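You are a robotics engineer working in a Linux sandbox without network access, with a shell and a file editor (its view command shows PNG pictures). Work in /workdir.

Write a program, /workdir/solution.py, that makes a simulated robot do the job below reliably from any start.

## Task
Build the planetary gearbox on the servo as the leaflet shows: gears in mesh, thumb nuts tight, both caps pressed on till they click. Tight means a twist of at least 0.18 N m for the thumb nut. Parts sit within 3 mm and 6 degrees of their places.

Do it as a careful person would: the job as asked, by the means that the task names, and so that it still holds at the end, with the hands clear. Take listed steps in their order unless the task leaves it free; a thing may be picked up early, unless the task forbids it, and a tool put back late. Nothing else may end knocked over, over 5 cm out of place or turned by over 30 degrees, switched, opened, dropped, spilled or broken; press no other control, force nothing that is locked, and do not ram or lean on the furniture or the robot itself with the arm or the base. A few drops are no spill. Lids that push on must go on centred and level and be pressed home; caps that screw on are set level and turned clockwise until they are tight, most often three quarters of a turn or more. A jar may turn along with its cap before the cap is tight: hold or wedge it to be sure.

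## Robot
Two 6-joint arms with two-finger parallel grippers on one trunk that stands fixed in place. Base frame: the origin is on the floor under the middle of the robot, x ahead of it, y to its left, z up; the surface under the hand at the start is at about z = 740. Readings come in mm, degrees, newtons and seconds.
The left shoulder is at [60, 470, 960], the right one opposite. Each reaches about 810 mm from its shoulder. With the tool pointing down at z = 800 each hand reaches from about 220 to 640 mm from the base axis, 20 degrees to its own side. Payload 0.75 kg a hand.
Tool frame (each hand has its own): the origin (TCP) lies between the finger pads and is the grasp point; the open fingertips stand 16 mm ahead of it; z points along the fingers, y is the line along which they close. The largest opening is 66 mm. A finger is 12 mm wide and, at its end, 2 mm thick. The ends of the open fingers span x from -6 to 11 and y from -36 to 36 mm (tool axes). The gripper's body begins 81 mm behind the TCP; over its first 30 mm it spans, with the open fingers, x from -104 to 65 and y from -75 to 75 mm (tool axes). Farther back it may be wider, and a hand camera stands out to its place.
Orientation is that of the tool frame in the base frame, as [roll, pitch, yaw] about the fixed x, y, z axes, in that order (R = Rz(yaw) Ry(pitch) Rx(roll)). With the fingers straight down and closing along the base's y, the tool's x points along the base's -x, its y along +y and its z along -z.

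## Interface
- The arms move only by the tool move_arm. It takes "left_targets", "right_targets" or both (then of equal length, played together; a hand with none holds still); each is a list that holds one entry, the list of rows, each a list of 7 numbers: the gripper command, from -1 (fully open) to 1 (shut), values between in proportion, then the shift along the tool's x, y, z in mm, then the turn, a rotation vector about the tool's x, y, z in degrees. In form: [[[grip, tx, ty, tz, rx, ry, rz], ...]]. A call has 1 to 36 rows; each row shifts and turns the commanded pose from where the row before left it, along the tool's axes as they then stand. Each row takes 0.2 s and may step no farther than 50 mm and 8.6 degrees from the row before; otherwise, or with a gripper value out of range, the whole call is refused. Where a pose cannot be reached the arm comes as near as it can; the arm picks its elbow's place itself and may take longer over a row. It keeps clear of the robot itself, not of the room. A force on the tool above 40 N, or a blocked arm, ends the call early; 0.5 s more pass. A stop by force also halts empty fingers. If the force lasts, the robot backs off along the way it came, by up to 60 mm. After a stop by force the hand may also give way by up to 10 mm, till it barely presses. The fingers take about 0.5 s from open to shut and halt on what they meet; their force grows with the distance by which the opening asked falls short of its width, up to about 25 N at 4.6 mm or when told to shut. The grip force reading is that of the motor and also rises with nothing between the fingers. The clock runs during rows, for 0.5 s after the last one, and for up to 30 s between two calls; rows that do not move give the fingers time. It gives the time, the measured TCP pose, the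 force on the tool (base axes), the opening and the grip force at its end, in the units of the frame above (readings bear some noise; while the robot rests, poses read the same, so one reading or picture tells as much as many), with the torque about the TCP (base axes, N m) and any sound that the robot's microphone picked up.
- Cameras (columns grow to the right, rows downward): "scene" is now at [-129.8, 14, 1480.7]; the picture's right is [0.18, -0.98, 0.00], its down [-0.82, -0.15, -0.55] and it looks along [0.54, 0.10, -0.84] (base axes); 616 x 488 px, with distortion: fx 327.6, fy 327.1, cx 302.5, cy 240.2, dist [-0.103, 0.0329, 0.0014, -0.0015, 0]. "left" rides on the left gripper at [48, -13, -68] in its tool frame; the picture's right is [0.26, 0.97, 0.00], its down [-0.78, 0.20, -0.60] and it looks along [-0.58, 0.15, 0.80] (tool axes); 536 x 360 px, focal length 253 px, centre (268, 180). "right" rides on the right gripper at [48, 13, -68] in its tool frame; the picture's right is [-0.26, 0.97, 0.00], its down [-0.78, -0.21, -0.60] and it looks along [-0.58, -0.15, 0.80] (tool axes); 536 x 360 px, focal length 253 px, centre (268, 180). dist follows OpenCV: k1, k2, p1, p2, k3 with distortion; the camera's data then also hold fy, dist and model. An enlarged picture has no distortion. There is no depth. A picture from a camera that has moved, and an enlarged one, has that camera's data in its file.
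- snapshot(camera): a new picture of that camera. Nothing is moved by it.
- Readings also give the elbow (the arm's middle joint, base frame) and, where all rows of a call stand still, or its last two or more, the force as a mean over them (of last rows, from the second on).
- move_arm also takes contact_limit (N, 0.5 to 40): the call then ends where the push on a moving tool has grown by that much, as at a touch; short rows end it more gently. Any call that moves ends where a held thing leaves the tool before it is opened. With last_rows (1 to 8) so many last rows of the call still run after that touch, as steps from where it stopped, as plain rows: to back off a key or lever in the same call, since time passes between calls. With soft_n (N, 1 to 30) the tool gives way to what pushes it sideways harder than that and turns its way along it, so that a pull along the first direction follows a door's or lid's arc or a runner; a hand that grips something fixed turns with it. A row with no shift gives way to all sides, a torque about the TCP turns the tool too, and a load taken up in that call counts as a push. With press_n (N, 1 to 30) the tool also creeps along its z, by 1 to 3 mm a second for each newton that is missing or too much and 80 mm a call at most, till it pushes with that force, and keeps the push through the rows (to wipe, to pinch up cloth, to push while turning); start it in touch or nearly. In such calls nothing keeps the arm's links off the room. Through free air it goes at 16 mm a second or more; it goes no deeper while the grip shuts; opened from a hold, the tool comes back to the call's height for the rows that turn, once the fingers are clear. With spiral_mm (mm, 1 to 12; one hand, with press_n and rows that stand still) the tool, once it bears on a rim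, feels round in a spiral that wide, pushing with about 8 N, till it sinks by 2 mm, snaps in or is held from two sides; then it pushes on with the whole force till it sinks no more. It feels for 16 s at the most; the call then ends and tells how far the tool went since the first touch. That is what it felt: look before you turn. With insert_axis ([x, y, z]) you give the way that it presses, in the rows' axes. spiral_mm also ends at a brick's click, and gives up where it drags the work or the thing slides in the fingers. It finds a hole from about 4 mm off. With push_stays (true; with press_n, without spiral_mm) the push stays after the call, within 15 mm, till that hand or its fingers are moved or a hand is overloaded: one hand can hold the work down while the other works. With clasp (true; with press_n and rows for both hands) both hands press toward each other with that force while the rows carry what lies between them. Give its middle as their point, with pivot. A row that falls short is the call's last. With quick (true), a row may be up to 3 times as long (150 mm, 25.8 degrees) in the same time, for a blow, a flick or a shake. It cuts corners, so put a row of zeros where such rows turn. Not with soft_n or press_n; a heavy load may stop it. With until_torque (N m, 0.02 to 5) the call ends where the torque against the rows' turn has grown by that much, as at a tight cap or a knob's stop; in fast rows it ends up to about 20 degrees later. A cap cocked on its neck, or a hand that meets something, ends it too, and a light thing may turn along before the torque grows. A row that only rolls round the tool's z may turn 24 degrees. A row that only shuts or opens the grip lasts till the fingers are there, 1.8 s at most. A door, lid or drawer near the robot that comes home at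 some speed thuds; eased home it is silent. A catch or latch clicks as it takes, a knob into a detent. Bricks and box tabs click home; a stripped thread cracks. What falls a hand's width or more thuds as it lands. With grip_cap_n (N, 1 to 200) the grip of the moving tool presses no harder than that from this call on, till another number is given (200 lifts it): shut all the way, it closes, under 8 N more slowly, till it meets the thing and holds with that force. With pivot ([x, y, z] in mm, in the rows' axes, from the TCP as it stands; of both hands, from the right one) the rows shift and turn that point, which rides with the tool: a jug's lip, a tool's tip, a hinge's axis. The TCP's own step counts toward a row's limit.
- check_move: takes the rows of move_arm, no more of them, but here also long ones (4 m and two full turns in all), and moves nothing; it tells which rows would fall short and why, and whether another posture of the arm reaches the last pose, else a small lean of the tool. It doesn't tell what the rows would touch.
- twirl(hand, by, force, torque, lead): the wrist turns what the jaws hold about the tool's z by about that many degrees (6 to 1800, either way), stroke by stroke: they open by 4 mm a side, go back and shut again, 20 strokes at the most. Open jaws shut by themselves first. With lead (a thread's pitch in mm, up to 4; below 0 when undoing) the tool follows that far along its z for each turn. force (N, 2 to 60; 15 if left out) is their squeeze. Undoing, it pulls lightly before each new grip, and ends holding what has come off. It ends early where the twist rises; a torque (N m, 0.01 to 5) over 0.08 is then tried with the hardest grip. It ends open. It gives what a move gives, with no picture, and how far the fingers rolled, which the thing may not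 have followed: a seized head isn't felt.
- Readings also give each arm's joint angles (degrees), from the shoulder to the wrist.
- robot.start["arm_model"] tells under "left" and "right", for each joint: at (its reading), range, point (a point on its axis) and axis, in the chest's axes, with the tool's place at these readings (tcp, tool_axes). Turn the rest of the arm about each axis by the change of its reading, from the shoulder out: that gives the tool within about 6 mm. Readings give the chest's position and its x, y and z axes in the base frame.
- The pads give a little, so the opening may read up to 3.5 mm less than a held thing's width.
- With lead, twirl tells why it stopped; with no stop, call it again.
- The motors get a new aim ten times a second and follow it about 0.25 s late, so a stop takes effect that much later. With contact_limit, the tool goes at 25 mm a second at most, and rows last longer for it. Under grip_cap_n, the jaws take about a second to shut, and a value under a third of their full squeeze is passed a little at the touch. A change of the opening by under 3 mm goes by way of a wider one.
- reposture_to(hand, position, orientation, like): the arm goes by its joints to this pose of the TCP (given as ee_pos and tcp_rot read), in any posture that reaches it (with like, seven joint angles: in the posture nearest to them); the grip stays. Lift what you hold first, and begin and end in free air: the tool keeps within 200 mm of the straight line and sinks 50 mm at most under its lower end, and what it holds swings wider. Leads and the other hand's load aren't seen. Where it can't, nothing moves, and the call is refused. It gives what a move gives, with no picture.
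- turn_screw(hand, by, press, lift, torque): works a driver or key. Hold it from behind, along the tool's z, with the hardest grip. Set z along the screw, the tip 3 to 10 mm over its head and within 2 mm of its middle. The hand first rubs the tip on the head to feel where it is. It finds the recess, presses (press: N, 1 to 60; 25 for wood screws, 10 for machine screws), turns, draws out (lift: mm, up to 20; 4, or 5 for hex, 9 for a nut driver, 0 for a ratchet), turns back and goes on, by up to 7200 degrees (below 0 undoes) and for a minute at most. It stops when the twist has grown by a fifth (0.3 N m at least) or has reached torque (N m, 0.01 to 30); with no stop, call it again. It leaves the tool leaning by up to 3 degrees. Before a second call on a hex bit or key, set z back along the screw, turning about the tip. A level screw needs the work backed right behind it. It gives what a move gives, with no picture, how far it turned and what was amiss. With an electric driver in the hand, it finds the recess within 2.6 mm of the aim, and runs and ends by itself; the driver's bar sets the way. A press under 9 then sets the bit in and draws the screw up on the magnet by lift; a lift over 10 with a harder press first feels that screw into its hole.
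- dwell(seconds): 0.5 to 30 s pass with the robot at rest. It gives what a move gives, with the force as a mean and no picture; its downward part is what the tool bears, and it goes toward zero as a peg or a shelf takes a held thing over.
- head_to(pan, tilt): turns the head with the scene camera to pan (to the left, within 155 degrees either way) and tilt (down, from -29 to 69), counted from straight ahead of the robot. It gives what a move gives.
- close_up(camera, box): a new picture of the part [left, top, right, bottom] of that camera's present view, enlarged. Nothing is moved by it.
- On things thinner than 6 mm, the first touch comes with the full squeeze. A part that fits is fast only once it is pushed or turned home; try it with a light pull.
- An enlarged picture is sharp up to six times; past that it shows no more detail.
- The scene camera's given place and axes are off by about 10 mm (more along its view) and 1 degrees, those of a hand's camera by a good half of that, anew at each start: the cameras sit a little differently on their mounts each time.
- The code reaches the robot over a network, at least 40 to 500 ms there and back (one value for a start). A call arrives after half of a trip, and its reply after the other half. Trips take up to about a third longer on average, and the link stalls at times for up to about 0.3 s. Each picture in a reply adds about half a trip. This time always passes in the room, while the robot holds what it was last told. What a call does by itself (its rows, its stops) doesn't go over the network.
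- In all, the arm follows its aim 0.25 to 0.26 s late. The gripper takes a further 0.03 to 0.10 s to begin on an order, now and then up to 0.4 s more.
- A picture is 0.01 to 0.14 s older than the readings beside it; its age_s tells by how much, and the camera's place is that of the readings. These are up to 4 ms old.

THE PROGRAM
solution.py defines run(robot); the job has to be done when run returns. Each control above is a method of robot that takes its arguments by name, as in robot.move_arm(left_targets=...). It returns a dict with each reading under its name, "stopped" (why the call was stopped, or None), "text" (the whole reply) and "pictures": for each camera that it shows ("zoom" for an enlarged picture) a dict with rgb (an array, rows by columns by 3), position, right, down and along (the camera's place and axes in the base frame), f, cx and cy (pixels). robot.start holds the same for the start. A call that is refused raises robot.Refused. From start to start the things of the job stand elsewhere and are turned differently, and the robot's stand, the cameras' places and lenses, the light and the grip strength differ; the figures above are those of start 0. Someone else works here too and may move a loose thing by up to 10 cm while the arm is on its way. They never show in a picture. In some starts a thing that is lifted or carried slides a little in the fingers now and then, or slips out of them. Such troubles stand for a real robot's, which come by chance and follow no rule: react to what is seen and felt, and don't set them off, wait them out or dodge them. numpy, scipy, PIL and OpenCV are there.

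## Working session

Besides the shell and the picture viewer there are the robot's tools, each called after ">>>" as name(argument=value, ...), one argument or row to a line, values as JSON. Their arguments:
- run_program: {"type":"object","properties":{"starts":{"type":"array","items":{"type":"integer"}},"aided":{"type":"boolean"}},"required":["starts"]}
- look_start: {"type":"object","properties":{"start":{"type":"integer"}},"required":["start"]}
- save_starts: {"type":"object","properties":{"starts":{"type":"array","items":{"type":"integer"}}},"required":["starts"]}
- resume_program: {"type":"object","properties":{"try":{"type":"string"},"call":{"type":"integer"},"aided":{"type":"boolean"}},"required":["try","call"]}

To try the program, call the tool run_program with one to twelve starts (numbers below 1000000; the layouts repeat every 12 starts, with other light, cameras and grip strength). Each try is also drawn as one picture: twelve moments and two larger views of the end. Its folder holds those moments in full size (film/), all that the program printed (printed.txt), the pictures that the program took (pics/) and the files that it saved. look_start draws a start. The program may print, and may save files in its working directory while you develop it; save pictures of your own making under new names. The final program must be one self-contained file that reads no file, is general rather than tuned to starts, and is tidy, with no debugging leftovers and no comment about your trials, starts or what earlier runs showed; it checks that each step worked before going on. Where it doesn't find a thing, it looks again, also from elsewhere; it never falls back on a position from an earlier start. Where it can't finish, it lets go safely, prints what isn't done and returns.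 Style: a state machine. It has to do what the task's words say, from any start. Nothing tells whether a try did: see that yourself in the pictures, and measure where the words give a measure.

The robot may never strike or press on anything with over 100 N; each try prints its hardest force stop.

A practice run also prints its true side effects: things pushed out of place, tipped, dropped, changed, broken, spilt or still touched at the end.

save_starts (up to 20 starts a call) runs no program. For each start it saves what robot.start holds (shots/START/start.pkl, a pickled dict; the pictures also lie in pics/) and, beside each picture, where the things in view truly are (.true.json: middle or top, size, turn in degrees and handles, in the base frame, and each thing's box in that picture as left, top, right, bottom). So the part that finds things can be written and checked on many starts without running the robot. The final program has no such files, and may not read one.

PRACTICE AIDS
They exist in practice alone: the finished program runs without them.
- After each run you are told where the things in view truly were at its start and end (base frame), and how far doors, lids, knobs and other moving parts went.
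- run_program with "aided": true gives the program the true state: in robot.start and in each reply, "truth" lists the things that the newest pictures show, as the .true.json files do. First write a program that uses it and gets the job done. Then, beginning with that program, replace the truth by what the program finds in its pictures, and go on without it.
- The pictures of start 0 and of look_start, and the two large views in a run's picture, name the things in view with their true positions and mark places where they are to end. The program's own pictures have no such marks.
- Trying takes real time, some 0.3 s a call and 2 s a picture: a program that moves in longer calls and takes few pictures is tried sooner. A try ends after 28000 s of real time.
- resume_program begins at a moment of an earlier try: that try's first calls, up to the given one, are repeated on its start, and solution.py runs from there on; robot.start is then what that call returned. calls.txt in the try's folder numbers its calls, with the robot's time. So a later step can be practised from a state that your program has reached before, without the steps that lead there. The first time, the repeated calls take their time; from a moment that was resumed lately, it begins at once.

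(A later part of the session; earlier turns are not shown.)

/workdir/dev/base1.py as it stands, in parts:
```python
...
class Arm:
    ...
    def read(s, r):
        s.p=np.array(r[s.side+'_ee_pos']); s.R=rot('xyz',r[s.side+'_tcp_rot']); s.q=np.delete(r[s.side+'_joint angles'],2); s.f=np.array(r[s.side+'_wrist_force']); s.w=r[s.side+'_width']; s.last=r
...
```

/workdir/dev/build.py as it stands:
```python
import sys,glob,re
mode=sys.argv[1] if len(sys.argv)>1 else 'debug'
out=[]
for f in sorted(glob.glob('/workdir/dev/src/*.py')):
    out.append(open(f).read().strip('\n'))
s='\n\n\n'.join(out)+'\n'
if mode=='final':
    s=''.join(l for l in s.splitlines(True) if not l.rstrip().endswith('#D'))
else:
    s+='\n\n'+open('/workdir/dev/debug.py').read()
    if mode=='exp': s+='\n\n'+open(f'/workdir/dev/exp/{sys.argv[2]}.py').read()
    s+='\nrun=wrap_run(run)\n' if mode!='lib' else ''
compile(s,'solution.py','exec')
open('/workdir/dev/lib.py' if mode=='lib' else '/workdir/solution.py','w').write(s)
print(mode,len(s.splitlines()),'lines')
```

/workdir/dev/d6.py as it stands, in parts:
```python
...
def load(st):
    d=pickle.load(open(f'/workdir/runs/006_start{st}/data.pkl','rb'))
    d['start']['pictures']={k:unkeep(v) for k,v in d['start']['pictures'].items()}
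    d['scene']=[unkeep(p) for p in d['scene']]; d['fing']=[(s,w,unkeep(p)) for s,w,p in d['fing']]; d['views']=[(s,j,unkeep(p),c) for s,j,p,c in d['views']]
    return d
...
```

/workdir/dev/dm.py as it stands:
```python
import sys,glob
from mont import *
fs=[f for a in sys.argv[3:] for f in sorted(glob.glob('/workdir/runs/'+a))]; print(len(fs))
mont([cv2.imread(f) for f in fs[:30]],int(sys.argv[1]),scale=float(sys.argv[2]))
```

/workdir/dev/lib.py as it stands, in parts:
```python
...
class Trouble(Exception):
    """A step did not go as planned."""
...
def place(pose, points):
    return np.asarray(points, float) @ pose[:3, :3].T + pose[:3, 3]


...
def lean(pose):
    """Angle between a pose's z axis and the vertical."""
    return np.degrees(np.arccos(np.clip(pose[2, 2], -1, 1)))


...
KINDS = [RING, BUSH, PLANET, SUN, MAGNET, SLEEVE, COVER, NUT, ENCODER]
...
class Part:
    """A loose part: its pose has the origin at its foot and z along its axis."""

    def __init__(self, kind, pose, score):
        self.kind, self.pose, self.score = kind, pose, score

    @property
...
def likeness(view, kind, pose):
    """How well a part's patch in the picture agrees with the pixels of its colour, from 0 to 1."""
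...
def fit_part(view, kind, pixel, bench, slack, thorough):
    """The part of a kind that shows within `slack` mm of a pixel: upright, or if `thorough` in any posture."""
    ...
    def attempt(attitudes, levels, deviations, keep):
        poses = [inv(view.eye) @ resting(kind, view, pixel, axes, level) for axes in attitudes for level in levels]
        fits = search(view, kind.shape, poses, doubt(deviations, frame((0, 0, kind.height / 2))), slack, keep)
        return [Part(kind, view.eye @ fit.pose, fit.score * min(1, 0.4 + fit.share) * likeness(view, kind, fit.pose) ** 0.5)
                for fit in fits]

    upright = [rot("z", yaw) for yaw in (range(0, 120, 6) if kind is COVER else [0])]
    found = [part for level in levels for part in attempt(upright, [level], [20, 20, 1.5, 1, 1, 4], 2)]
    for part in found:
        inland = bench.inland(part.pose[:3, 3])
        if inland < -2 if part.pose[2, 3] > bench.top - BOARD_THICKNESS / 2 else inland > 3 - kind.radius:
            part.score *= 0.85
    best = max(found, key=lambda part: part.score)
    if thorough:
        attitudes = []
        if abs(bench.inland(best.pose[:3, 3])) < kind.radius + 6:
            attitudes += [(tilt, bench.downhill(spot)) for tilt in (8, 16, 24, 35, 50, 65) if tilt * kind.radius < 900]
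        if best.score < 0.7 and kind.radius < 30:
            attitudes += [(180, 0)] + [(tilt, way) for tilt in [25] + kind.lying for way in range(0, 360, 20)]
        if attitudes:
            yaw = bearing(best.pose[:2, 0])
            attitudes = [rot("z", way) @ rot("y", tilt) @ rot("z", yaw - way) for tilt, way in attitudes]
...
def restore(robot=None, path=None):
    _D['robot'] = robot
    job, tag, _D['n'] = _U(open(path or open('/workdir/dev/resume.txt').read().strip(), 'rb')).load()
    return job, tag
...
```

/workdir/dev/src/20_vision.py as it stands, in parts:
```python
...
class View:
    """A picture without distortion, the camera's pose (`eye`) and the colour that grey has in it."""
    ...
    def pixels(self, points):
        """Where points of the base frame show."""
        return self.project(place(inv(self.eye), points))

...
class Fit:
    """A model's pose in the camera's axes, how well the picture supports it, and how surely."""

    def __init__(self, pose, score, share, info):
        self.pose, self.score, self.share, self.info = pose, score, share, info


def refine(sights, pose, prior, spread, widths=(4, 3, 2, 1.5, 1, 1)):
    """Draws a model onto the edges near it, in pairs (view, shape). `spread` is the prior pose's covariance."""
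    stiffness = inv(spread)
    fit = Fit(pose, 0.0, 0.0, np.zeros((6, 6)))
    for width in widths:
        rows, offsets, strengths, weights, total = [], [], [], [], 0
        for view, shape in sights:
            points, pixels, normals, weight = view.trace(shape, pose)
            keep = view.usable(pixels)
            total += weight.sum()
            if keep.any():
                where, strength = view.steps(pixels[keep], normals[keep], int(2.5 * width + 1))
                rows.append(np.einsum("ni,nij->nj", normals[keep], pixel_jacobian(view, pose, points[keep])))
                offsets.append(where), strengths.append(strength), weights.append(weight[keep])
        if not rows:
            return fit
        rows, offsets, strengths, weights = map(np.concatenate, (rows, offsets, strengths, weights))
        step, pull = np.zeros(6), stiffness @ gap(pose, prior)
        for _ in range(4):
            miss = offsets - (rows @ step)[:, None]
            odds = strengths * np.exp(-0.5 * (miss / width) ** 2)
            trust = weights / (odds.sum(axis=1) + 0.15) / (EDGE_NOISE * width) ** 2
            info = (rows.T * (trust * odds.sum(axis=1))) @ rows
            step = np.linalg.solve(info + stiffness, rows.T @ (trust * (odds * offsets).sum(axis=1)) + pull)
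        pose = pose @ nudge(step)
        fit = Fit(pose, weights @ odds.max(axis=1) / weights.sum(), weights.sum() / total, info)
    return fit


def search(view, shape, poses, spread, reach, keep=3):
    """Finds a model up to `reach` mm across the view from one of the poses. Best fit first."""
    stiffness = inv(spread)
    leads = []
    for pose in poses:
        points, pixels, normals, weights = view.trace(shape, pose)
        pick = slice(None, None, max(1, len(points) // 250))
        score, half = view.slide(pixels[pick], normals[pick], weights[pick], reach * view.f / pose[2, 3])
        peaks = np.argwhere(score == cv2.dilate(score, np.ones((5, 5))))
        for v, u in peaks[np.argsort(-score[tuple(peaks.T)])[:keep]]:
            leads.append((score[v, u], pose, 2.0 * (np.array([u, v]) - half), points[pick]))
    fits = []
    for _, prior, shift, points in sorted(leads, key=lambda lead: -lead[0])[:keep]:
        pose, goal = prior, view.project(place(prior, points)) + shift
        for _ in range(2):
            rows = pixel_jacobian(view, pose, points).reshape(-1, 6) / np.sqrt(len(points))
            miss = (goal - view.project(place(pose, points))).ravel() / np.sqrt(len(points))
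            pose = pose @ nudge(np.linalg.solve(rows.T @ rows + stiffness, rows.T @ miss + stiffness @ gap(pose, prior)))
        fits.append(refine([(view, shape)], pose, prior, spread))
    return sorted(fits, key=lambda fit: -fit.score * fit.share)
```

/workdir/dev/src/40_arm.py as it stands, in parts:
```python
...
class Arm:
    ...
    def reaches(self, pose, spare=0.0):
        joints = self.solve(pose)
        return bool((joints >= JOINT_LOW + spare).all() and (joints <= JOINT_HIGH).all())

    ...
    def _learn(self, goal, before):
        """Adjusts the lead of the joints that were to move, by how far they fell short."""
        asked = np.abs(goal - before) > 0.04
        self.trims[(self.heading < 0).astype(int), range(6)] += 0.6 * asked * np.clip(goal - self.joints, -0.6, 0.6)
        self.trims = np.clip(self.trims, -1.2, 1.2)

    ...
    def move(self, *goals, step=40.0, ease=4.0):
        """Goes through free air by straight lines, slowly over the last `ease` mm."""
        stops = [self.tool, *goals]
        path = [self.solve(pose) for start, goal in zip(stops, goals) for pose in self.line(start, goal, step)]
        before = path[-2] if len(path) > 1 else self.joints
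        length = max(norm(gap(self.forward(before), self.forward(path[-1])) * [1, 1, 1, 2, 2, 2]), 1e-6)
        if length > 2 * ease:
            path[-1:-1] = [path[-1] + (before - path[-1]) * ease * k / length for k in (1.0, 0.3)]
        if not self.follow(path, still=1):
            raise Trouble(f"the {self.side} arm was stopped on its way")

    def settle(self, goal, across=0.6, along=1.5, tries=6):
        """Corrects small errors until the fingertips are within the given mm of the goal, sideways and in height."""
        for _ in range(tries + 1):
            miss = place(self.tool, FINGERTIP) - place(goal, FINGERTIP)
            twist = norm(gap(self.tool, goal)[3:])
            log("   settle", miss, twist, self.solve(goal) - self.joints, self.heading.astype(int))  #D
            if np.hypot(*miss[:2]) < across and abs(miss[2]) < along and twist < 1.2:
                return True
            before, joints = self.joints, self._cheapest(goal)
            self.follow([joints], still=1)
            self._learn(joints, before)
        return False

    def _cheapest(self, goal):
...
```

```bash
cd /workdir/dev; cut -c1-230 ../runs/011_start0/log.txt; python3 dm.py 4 0.7 '011_start0/dbg/*servo.jpg' '011_start0/dbg/*scene.jpg'
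```

```text
  64  103.5 servo 0.80 0.63 shift [-0.05 -0.21  0.45  0.04  0.11 -0.06]
  67  114.4 brace [ 481.47 -152.98  759.81] [ 482.54 -151.5   763.57] [-11.6  -8.2  18.4]
  68  117.9    settle [-1.89  0.81 -2.72] 0.69 [-0.13 -0.23  0.01  0.29 -0.43 -0.33] [ 1  1 -1 -1  1  1]
  69  119.0    settle [-0.7  -0.53  1.06] 0.21 [-0.15  0.03  0.18  0.23 -0.34 -0.31] [-1 -1 -1 -1  1  1]
  72  127.6 shifted [-74.4   36.97   0.  ] [-69.43  43.47   0.87] [ 9.3 -3.7 -5.3] [('gearbox s', [472.0, 164.0, 794.0], 0, -83.0)] [('ring gear', [593.0, 289.0, 758.0], 0, -74.0)]
  77  134.1 servo 0.80 0.63 shift [ 1.28  0.61 -0.63  0.06  0.27  6.62]
  78  138.2 [('gearbox s', [473.0, 164.0, 794.0], 0, -83.0), ('ring gear', [593.0, 289.0, 758.0], 0, -74.0), ('flanged b', [574.0, 386.0, 760.0], 0, 61.0), ('planet ge', [660.0, 436.0, 760.0], 0, 39.0), ('flanged b', [401.0, 38.0,
  78  138.2 == drawn
  78  138.2 grasp ring gear [593.19 295.14 756.  ] -18.15 0.38
  80  141.1 inspect ring gear 0.77 moved [-1.53  0.67 -0.05] lean 0.20 z -0.61
  81  143.0    settle [-0.54  0.11 -1.37] 0.21 [-0.07 -0.1  -0.09  0.18  0.06 -0.14] [ 1  1  1 -1 -1  1]
  82  145.1    settle [ 0.43  0.81 -0.39] 0.19 [ 0.02 -0.11  0.14  0.18 -0.04  0.04] [-1  1  1  1 -1 -1]
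  83  146.4 gripped 10.60 24.70 [-0.16  0.52  0.82 -0.07 -0.01  0.18]
  86  151.9 load 0.76 0.28 shift [-0.62  0.24  1.65 -0.21  0.18 -0.97] pose [ -0.    -0.    -1.     0.09 -48.25  22.94] sd [ 1.32  0.43  3.01  1.5   2.24 31.62]
  87  151.9 servo 0.64 0.57 shift [ 0.28 -0.25  1.19 -0.25  0.12  0.34]
  88  154.1    settle [ 0.61 -0.16 -0.29] 0.36 [-0.12 -0.22  0.33  0.34 -0.25 -0.14] [-1  1  1  1 -1  1]
  89  157.2    settle [ 0.1   1.61 -0.98] 0.42 [ 0.12 -0.17  0.1   0.12 -0.24  0.32] [-1  1  1  1 -1 -1]
  90  158.3    settle [ 1.45 -2.48  1.16] 0.41 [-0.2  -0.08  0.41  0.09  0.04 -0.08] [ 1 -1 -1  1 -1 -1]
  91  159.5    settle [-0.51 -1.27  0.49] 0.27 [-0.19 -0.    0.11  0.08 -0.12  0.02] [-1 -1  1  1 -1 -1]
  92  160.6    settle [-0.91 -0.52 -1.01] 0.22 [-0.15  0.01 -0.24  0.11  0.27 -0.01] [-1  1  1  1 -1 -1]
  93  161.7    settle [-0.99  0.93 -0.91] 0.29 [ 0.03  0.05 -0.29  0.01  0.1   0.28] [-1 -1  1  1 -1 -1]
  94  162.8    settle [-0.4   0.81  0.06] 0.18 [ 0.09  0.08 -0.14 -0.08 -0.03  0.27] [-1 -1 -1  1 -1 -1]
  95  164.0    settle [0.63 0.23 0.04] 0.20 [ 0.09  0.04 -0.06 -0.07  0.19  0.21] [ 1  1 -1  1 -1 -1]
  95  164.0 == lined up
  96  166.3 lower ring gear 42.00 foot [ 0.35  0.91 41.8 ] lean 0.20 [1.5 0.  3.4] 10.50
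  97  167.6 lower ring gear 41.00 foot [ 0.73  0.82 41.67] lean 0.15 [-3.   2.6  3.2] 10.50
 101  171.7 servo 0.75 0.51 shift [ 0.27  0.12 -0.84  0.21  0.02 -0.34]
 101  171.7 [('gearbox s', [473.0, 164.0, 794.0], 0, -83.0)] [('ring gear', [473.0, 165.0, 802.0], 0, -52.0)]
 101  171.7 == after ring gear
 101  171.7 grasp flanged bush [338.92 391.21 749.81] -15.77 0.22
 103  175.1 inspect flanged bush 0.81 moved [-0.71  0.18  0.47] lean 0.35 z -8.53
 104  177.0    settle [ 0.2   0.39 -0.97] 0.56 [ 0.14 -0.15 -0.08 -0.14  0.33 -0.28] [-1  1  1  1 -1  1]
 105  179.2    settle [-1.77  0.81 -0.39] 0.58 [-0.11 -0.05 -0.05  0.46 -0.34 -0.21] [ 1  1  1 -1 -1 -1]
 106  180.3    settle [ 2.53 -0.08  0.36] 0.42 [-0.12 -0.08  0.31  0.68  0.04 -0.71] [-1  1 -1  1 -1 -1]
 107  181.4    settle [-0.26  0.68  0.22] 0.26 [ 0.15  0.17 -0.25 -0.09  0.27  0.06] [-1 -1  1  1 -1 -1]
 108  182.8 gripped 11.20 25.70 [ 0.52  0.55 -0.4   0.17 -0.25 -0.37]
 111  189.2 load 0.70 0.53 shift [-0.67  0.27 -0.39 -0.91 -0.16  0.24] pose [-0.   -0.02 -1.    0.39  0.5  26.01] sd [ 0.24  0.1   0.53  0.37  0.47 31.62]
 112  189.2 servo 0.74 0.59 shift [ 0.12 -0.    0.8   0.26  0.11 -0.07]
 113  191.8    settle [-0.14  0.47 -1.36] 0.43 [ 0.17 -0.07 -0.14 -0.35  0.15  0.  ] [-1  1  1  1 -1 -1]
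 113  191.8 == lined up
 114  193.9 lower flanged bush 66.00 foot [ 0.26  0.54 65.47] lean 0.22 [ 1.2 -1.2  1.2] 11.20
 115  197.2 lower flanged bush 45.00 foot [ 0.09 -0.07 46.86] lean 0.16 [0.6 0.5 8.3] 11.20
 119  201.0 servo 0.75 0.67 shift [-0.22  0.11 -0.4   0.27  0.18  0.03]
 119  201.0 [('gearbox s', [473.0, 164.0, 794.0], 0, -83.0)] [('flanged b', [574.0, 386.0, 760.0], 0, 61.0), ('flanged b', [401.0, 38.0, 760.0], 0, 144.0), ('flanged b', [502.0, 168.0, 808.0], 0, -135.0)]
 119  201.0 == after flanged bush
 119  201.0 grasp flanged bush [574.14 392.47 758.57] -8.57 0.22
 121  204.6 inspect flanged bush 0.74 moved [-2.61  0.39  0.5 ] lean 0.35 z 0.26
 122  206.5    settle [-0.41  0.51  1.03] 0.15 [ 0.06  0.18 -0.13 -0.03 -0.07 -0.07] [ 1  1  1  1 -1  1]
 123  208.8    settle [-0.27 -0.35 -0.02] 0.21 [ 0.01  0.02 -0.04 -0.14 -0.   -0.09] [ 1  1  1  1 -1 -1]
 124  210.2 gripped 11.00 24.90 [ 0.6  -0.72  0.86  0.3   0.11  0.41]
 127  219.4 load 0.72 0.52 shift [-0.54  0.31  0.89 -0.51 -0.08  0.17] pose [ 0.   -0.01 -1.    0.3   0.43 26.02] sd [ 0.24  0.11  0.55  0.36  0.49 31.62]
 128  219.4 servo 0.72 0.58 shift [-0.09 -0.15  0.44  0.07  0.05  0.17]
 129  221.8    settle [0.91 2.4  0.84] 0.24 [ 0.24  0.15 -0.09  0.15 -0.1   0.36] [ 1  1  1 -1 -1  1]
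 130  222.9    settle [ 0.99  1.89 -0.41] 0.38 [ 0.1   0.01 -0.12  0.38  0.11  0.09] [ 1  1 -1 -1 -1  1]
 131  224.0    settle [ 0.64 -0.37 -0.52] 0.46 [-0.16 -0.04 -0.04  0.42  0.28 -0.17] [ 1  1 -1 -1 -1  1]
 131  224.0 == lined up
 132  226.1 lower flanged bush 66.00 foot [-0.89  0.38 65.2 ] lean 0.35 [ 0.4 -1.2  1.5] 11.00
 133  229.5 lower flanged bush 45.00 foot [-0.17 -0.3  47.17] lean 0.19 [-1.1  1.7  9.1] 11.00
 137  233.5 servo 0.73 0.65 shift [ 0.01  0.15 -0.08  0.12  0.11  0.04]
 137  233.5 [('gearbox s', [473.0, 164.0, 794.0], 0, -83.0)] [('flanged b', [455.0, 188.0, 808.0], 0, -163.0), ('flanged b', [401.0, 38.0, 760.0], 0, 144.0), ('flanged b', [502.0, 168.0, 808.0], 0, -135.0)]
 137  233.5 == after flanged bush
 137  233.5 grasp flanged bush [401.63  44.11 758.56] -51.26 0.23
 139  240.7 inspect flanged bush 0.77 moved [0.65 0.31 1.02] lean 0.22 z 0.77
 140  242.7    settle [-0.94  3.37 -2.42] 0.30 [ 0.11  0.3  -1.08  0.11  0.55 -0.08] [-1  1 -1 -1 -1  1]
 141  243.8    settle [-1.88  2.4  -1.87] 0.62 [-0.08  0.03 -0.44  0.23 -0.17 -0.07] [ 1  1 -1 -1  1  1]
 142  245.0    settle [-0.65 -0.26 -1.82] 0.22 [-0.15 -0.17 -0.03  0.23  0.14 -0.21] [ 1  1 -1 -1  1  1]
 143  247.1    settle [-0.78  1.95 -3.35] 0.55 [ 0.19 -0.26 -0.18 -0.34 -0.01  0.24] [-1  1  1  1 -1 -1]
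 144  248.2    settle [ 2.51 -1.81  0.58] 0.53 [ 0.2  -0.25  0.61 -0.32  0.06  0.25] [ 1 -1 -1  1 -1 -1]
 145  249.3    settle [0.59 0.66 0.41] 0.34 [ 0.21  0.16 -0.24 -0.33  0.18  0.47] [ 1 -1  1  1 -1 -1]
 146  250.7 gripped 10.90 25.20 [ 0.37  0.88 -0.72  0.29 -0.07  0.2 ]
 149  257.3 load 0.71 0.50 shift [-0.24  0.26 -1.15 -0.6  -0.37  0.2 ] pose [ 0.01 -0.02 -1.    0.83  0.42 25.58] sd [ 0.22  0.15  0.56  0.48  0.39 31.62]
 150  257.3 servo 0.78 0.62 shift [-0.   -0.66 -0.35  0.22  0.   -0.22]
 151  260.1    settle [-1.33 -2.56 -0.47] 0.33 [-0.28  0.   -0.1  -0.08  0.3  -0.01] [ 1  1 -1  1 -1 -1]
 152  261.2    settle [-0.91  0.38  1.41] 0.23 [ 0.06  0.35 -0.35 -0.23  0.07  0.1 ] [-1 -1  1  1 -1 -1]
 153  262.3    settle [-0.48 -0.01  0.49] 0.40 [ 0.06  0.35 -0.55 -0.25  0.51  0.22] [-1  1 -1  1 -1 -1]
 153  262.3 == lined up
 154  264.7 lower flanged bush 66.00 foot [-0.29 -0.22 65.05] lean 0.33 [ 0.1 -0.2  0.9] 10.90
 155  268.0 lower flanged bush 45.00 foot [-0.09 -0.28 46.74] lean 0.33 [ 0.1 -1.1 11.7] 10.90
 159  271.8 servo 0.76 0.68 shift [-0.29  0.25 -0.15  0.26  0.02  0.05]
 159  271.8 [('gearbox s', [473.0, 164.0, 794.0], 0, -83.0)] [('flanged b', [455.0, 188.0, 808.0], 0, -163.0), ('flanged b', [460.0, 137.0, 808.0], 0, 82.0), ('flanged b', [502.0, 168.0, 808.0], 0, -135.0)]
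 159  271.8 == after flanged bush
 159  271.8 grasp planet gear [500.62 396.04 758.73] -9.53 0.24
 161  278.7 inspect planet gear 0.70 moved [-1.56  0.89  0.74] lean 0.38 z 0.66
 162  280.6    settle [ 0.45  1.6  -0.45] 0.06 [ 0.19 -0.09  0.07  0.07 -0.    0.12] [ 1  1  1 -1 -1  1]
 163  281.8    settle [ 0.2   1.15 -0.41] 0.24 [ 0.06 -0.07  0.04  0.23 -0.01  0.07] [ 1 -1  1 -1 -1  1]
 164  283.7    settle [-1.23  0.25 -1.18] 0.23 [ 0.02 -0.09 -0.13 -0.05 -0.01  0.05] [ 1  1  1  1 -1  1]
 165  284.8    settle [ 1.1  -0.27  0.18] 0.27 [ 0.02  0.    0.04 -0.08  0.22  0.07] [ 1 -1 -1  1 -1  1]
 166  285.9    settle [ 1.18 -0.59  0.86] 0.32 [ 0.02  0.08  0.06 -0.18  0.15  0.12] [ 1 -1  1  1 -1  1]
 167  287.1    settle [-0.01  2.23 -0.03] 0.44 [ 0.36  0.1  -0.2  -0.2   0.19  0.09] [-1 -1  1  1 -1  1]
 169  289.5 gripped 18.60 24.90 [-1.98 -0.54 -1.91  0.31 -0.45 -0.11]
 172  295.4 load 0.67 0.69 shift [-1.    0.18  0.84 -0.13  0.57  0.4 ] pose [-0.02 -0.01 -1.    2.93  0.25 33.18] sd [ 0.4   0.34  0.41  0.97  0.74 31.62]
 173  295.4 servo 0.73 0.54 shift [ 0.29  0.25  0.2   0.2   0.04 -0.12]
 174  298.0    settle [-1.24  0.65 -4.31] 0.48 [-0.07 -0.28 -0.33  0.15  0.26  0.16] [-1  1  1 -1 -1  1]
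 175  299.1    settle [-0.9  0.7  0.2] 0.25 [-0.08  0.24 -0.4   0.23  0.13 -0.27] [-1 -1 -1 -1 -1  1]
 176  300.3    settle [-0.48  0.25  0.39] 0.27 [-0.09  0.25 -0.39  0.22  0.27 -0.27] [-1  1 -1 -1 -1  1]
 176  300.3 == lined up
 177  302.6 lower planet gear 66.00 foot [-1.1  -0.74 69.25] lean 0.28 [-1.5  0.8  9.2] 18.60
 178  306.1 lower planet gear 46.50 foot [-0.36  0.6  48.18] lean 0.23 [-0.7  0.3  8.1] 18.60
 182  309.9 servo 0.70 0.63 shift [-0.09 -0.07 -0.11  0.05  0.05  0.22]
 182  309.9 [('gearbox s', [473.0, 164.0, 794.0], 0, -83.0)] [('planet ge', [660.0, 436.0, 760.0], 0, 39.0), ('planet ge', [502.0, 168.0, 809.0], 0, -69.0), ('planet ge', [301.0, 177.0, 751.0], 0, 35.0)]
 182  309.9 == after planet gear
 182  309.9 grasp planet gear [301.16 183.11 749.84] -49.94 0.25
 184  314.8 inspect planet gear 0.84 moved [ 0.63 -1.01 -2.69] lean 176.52 z 10.32
 185  318.6   >> move_arm left hand out of reach, approached as far as the arm can: row 12 (row 12: the arm would meet the robot's body; short by 3.0 mm and 6.0 degrees)
 186  319.5    settle [16.43  0.79 38.65] 139.63 [ -24.45   65.44  -47.55 -122.94   86.71   42.57] [-1  1 -1 -1  1 -1]
 187  320.6    settle [16.91  0.31 38.78] 139.60 [ -24.41   65.36  -47.37 -122.92   86.62   42.64] [-1  1 -1 -1  1  1]
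 188  321.8    settle [16.62  0.18 39.47] 139.24 [ -24.52   65.33  -47.32 -122.85   86.36   42.05] [-1  1 -1 -1  1  1]
 189  322.9    settle [16.45  1.38 40.49] 138.87 [ -24.57   65.33  -47.41 -122.79   85.98   41.31] [-1  1 -1 -1  1  1]
 190  324.0   >> move_arm the left wrist leant on something, up to 4 N
 190  324.0    settle [16.71  3.41 41.77] 138.43 [ -24.58   65.59  -47.99 -122.42   85.96   40.63] [-1  1 -1 -1  1  1]
 191  325.1    settle [16.53  4.19 42.18] 138.42 [ -24.59   65.7   -48.18 -122.38   85.95   40.61] [-1  1 -1 -1  1  1]
 192  326.3    settle [16.44  4.39 42.28] 138.43 [ -24.6    65.73  -48.23 -122.39   85.95   40.6 ] [-1  1 -1 -1  1  1]
 194  330.6   >> move_arm left hand out of reach, approached as far as the arm can: row 11 (row 11: joint 2, 5 at its end (1 is at the shoulder); short by 3.0 mm and 5.0 degrees) | stops so far: 1 | stopped in row 12 (left hand): 
 194  330.6 Traceback (most recent call last):
  File "solution.py", line 1453, in outer
    try: inner(_Spy(robot))
         ~~~~~^^^^^^^^^^^^^
  File "solution.py", line 1469, in run
    c.pick(g)
    ~~~~~~^^^
  File "solution.py", line 1221, in pick
    arm.move(grasp.pose, step=5, ease=2)
    ~~~~~~~~^^^^^^^^^^^^^^^^^^^^^^^^^^^^
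  File "solution.py", line 665, in move
    raise Trouble(f"the {self.side} arm was stopped on its way")
<run_path>.Trouble: the left arm was stopped on its way

 194  330.6 real 430 s, cpu 4 s
17
```

```bash
cd /workdir/dev; python3 dm.py 3 0.9 '011_start0/dbg/0184*.jpg' '011_start0/dbg/0161*.jpg' '011_start0/dbg/017[23]*.jpg' '011_start0/dbg/018[2]*.jpg' '011_start0/dbg/008[67]*.jpg' '011_start0/dbg/0101*.jpg' '011_start0/dbg/0112*.jpg'
```

```text
9
```

View /tmp/m.png

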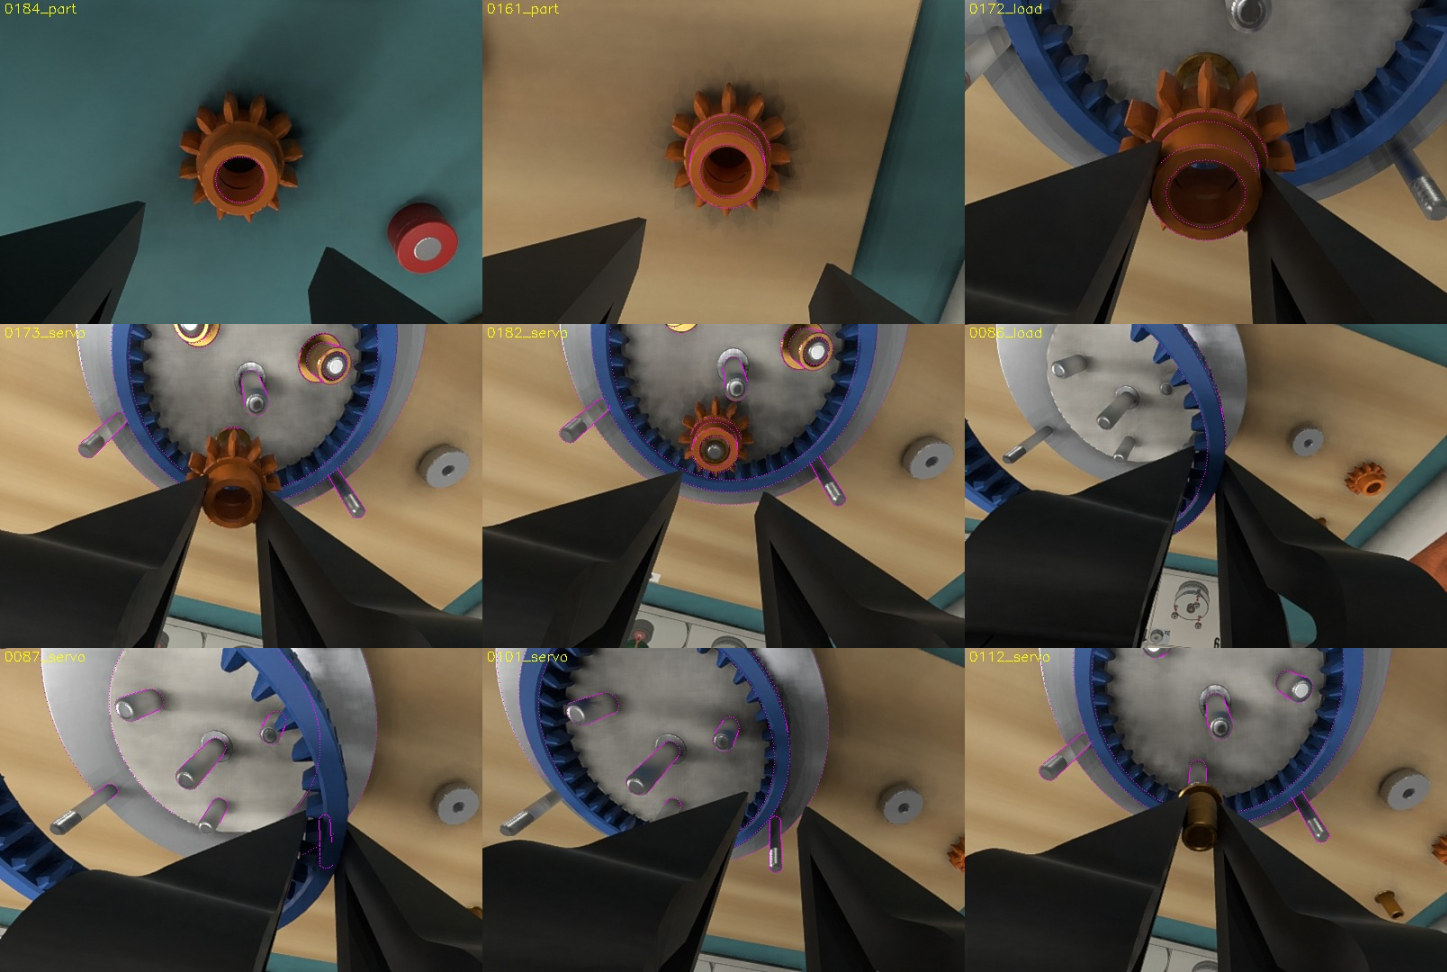

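```bash
cd /workdir/dev; python3 - <<'E'
def sub(f,a,b,n=1):
    s=open(f).read(); assert s.count(a)>=1,(f,a); open(f,'w').write(s.replace(a,b) if n==0 else s.replace(a,b,n))
# evidence
sub('src/20_vision.py','''    """A model's pose in the camera's axes, how well the picture supports it, and how surely."""

    def __init__(self, pose, score, share, info):
        self.pose, self.score, self.share, self.info = pose, score, share, info
''','''    """A model's pose in the camera's axes and how surely it is known (`info`).

    `share` of the model's edges are in view, `score` of those are found, and `evidence` sums up for and against.
    """

    def __init__(self, pose, score, share, evidence, info):
        self.pose, self.score, self.share, self.evidence, self.info = pose, score, share, evidence, info
''')
sub('src/20_vision.py','fit = Fit(pose, 0.0, 0.0, np.zeros((6, 6)))','fit = Fit(pose, 0.0, 0.0, 0.0, np.zeros((6, 6)))')
sub('src/20_vision.py','''        fit = Fit(pose, weights @ odds.max(axis=1) / weights.sum(), weights.sum() / total, info)
''','''        found = weights @ odds.max(axis=1)
        fit = Fit(pose, found / weights.sum(), weights.sum() / total, found - 0.3 * weights.sum(), info)
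''')
sub('src/20_vision.py','return sorted(fits, key=lambda fit: -fit.score * fit.share)','return sorted(fits, key=lambda fit: -fit.evidence)')
sub('src/60_bench.py','''    def __init__(self, kind, pose, score):
        self.kind, self.pose, self.score = kind, pose, score
''','''    def __init__(self, kind, pose, score=0.8, evidence=0.0):
        self.kind, self.pose, self.score, self.evidence = kind, pose, score, evidence
''')
sub('src/60_bench.py','''        return [Part(kind, view.eye @ fit.pose, fit.score * min(1, 0.4 + fit.share) * likeness(view, kind, fit.pose) ** 0.5)
                for fit in fits]
''','''        alike = [likeness(view, kind, fit.pose) for fit in fits]
        return [Part(kind, view.eye @ fit.pose, fit.score * min(1, 0.4 + fit.share) * like ** 0.5, fit.evidence * like)
                for fit, like in zip(fits, alike)]
''')
sub('src/60_bench.py','''key=lambda part: part.score)
            if other.score > best.score + 0.04:''','''key=lambda part: part.evidence)
            if other.evidence > 1.12 * best.evidence:''')
sub('src/40_arm.py','''        stops = [self.tool, *goals]
''','''        stops = [self.tool, *goals]
        if not self.reaches(goals[-1], -9):
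            raise Trouble(f"the {self.side} arm cannot get there")
''')
sub('src/40_arm.py','''        for _ in range(tries + 1):
            miss''','''        for attempt in range(tries + 1):
            miss''')
sub('src/40_arm.py','''            if np.hypot(*miss[:2]) < across and abs(miss[2]) < along and twist < 1.2:
                return True
''','''            if max(np.hypot(*miss[:2]) / across, abs(miss[2]) / along, twist / 1.2) < 1 + 0.12 * attempt:
                return True
            if attempt == tries:
                return False
''')
sub('src/40_arm.py','''            self._learn(joints, before)
        return False
''','''            self._learn(joints, before)
''')
E
python3 build.py lib; cat > t_post.py <<'E'
import sys,glob,pickle
from lib import *
import lib
def loadview(f,grey):
    d=pickle.load(open(f,'rb')); rgb=cv2.imdecode(d['png'],1)
    v=View(dict(rgb=rgb,f=d['f'],cx=d['centre'][0],cy=d['centre'][1]),d['eye'],grey)
    v.free=np.unpackbits(d['free'])[:rgb.shape[0]*rgb.shape[1]].reshape(rgb.shape[:2]); return v,d
def kind(n): return [k for k in KINDS if k.name==n][0]
def job(run):
    fs=sorted(glob.glob(f'/workdir/runs/{run}/ck/*.pkl'),key=lambda f:int(f.split('/')[-1][:-4])); return restore(None,fs[-1])[0]
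if __name__=='__main__':
  for run in sys.argv[1:]:
    c=job(run)
    for f in sorted(glob.glob(f'/workdir/runs/{run}/dbg/*part.pkl')):
        v,d=loadview(f,c.left.camera.grey); k=kind(d['kind']); px=v.pixels(place(d['prior'],[[0,0,k.height/2]]))[0]
        a=fit_part(v,k,px,c.bench,20,False); b=fit_part(v,k,px,c.bench,20,True)
        print(f[-13:],k.name,'%.2f %.0f | %.2f %.0f lean %.0f'%(a.score,a.evidence,b.score,b.evidence,lean(b.pose)))
E
python3 t_post.py 011_start0 007_start3
```

```text
lib 1465 lines
0080_part.pkl ring gear 0.77 102 | 0.77 102 lean 0
0103_part.pkl flanged bush 0.81 150 | 0.81 150 lean 0
0121_part.pkl flanged bush 0.74 130 | 0.74 130 lean 0
0139_part.pkl flanged bush 0.77 138 | 0.77 138 lean 0
0161_part.pkl planet gear 0.70 107 | 0.70 107 lean 0
0184_part.pkl planet gear 0.65 93 | 0.65 93 lean 1
0050_part.pkl flanged bush 0.74 129 | 0.74 129 lean 0
0062_part.pkl flanged bush 0.77 136 | 0.77 136 lean 0
0064_part.pkl planet gear 0.71 110 | 0.71 110 lean 0
0080_part.pkl planet gear 0.68 101 | 0.68 101 lean 0
0082_part.pkl sun gear 0.71 115 | 0.71 115 lean 0
0093_part.pkl sun gear 0.72 119 | 0.72 119 lean 0
0095_part.pkl spacer sleeve 0.81 144 | 0.81 144 lean 0
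0109_part.pkl spacer sleeve 0.82 148 | 0.82 148 lean 0
0111_part.pkl thumb nut 0.75 136 | 0.75 136 lean 0
0123_part.pkl thumb nut 0.72 127 | 0.72 127 lean 1
0125_part.pkl magnet cap 0.89 144 | 0.89 144 lean 0
0138_part.pkl magnet cap 0.88 142 | 0.88 142 lean 0
0140_part.pkl encoder cap 0.85 255 | 0.85 255 lean 0
0157_part.pkl encoder cap 0.84 253 | 0.84 253 lean 0
0159_part.pkl ring gear 0.71 83 | 0.71 83 lean 0
0175_part.pkl ring gear 0.73 75 | 0.73 75 lean 0
```

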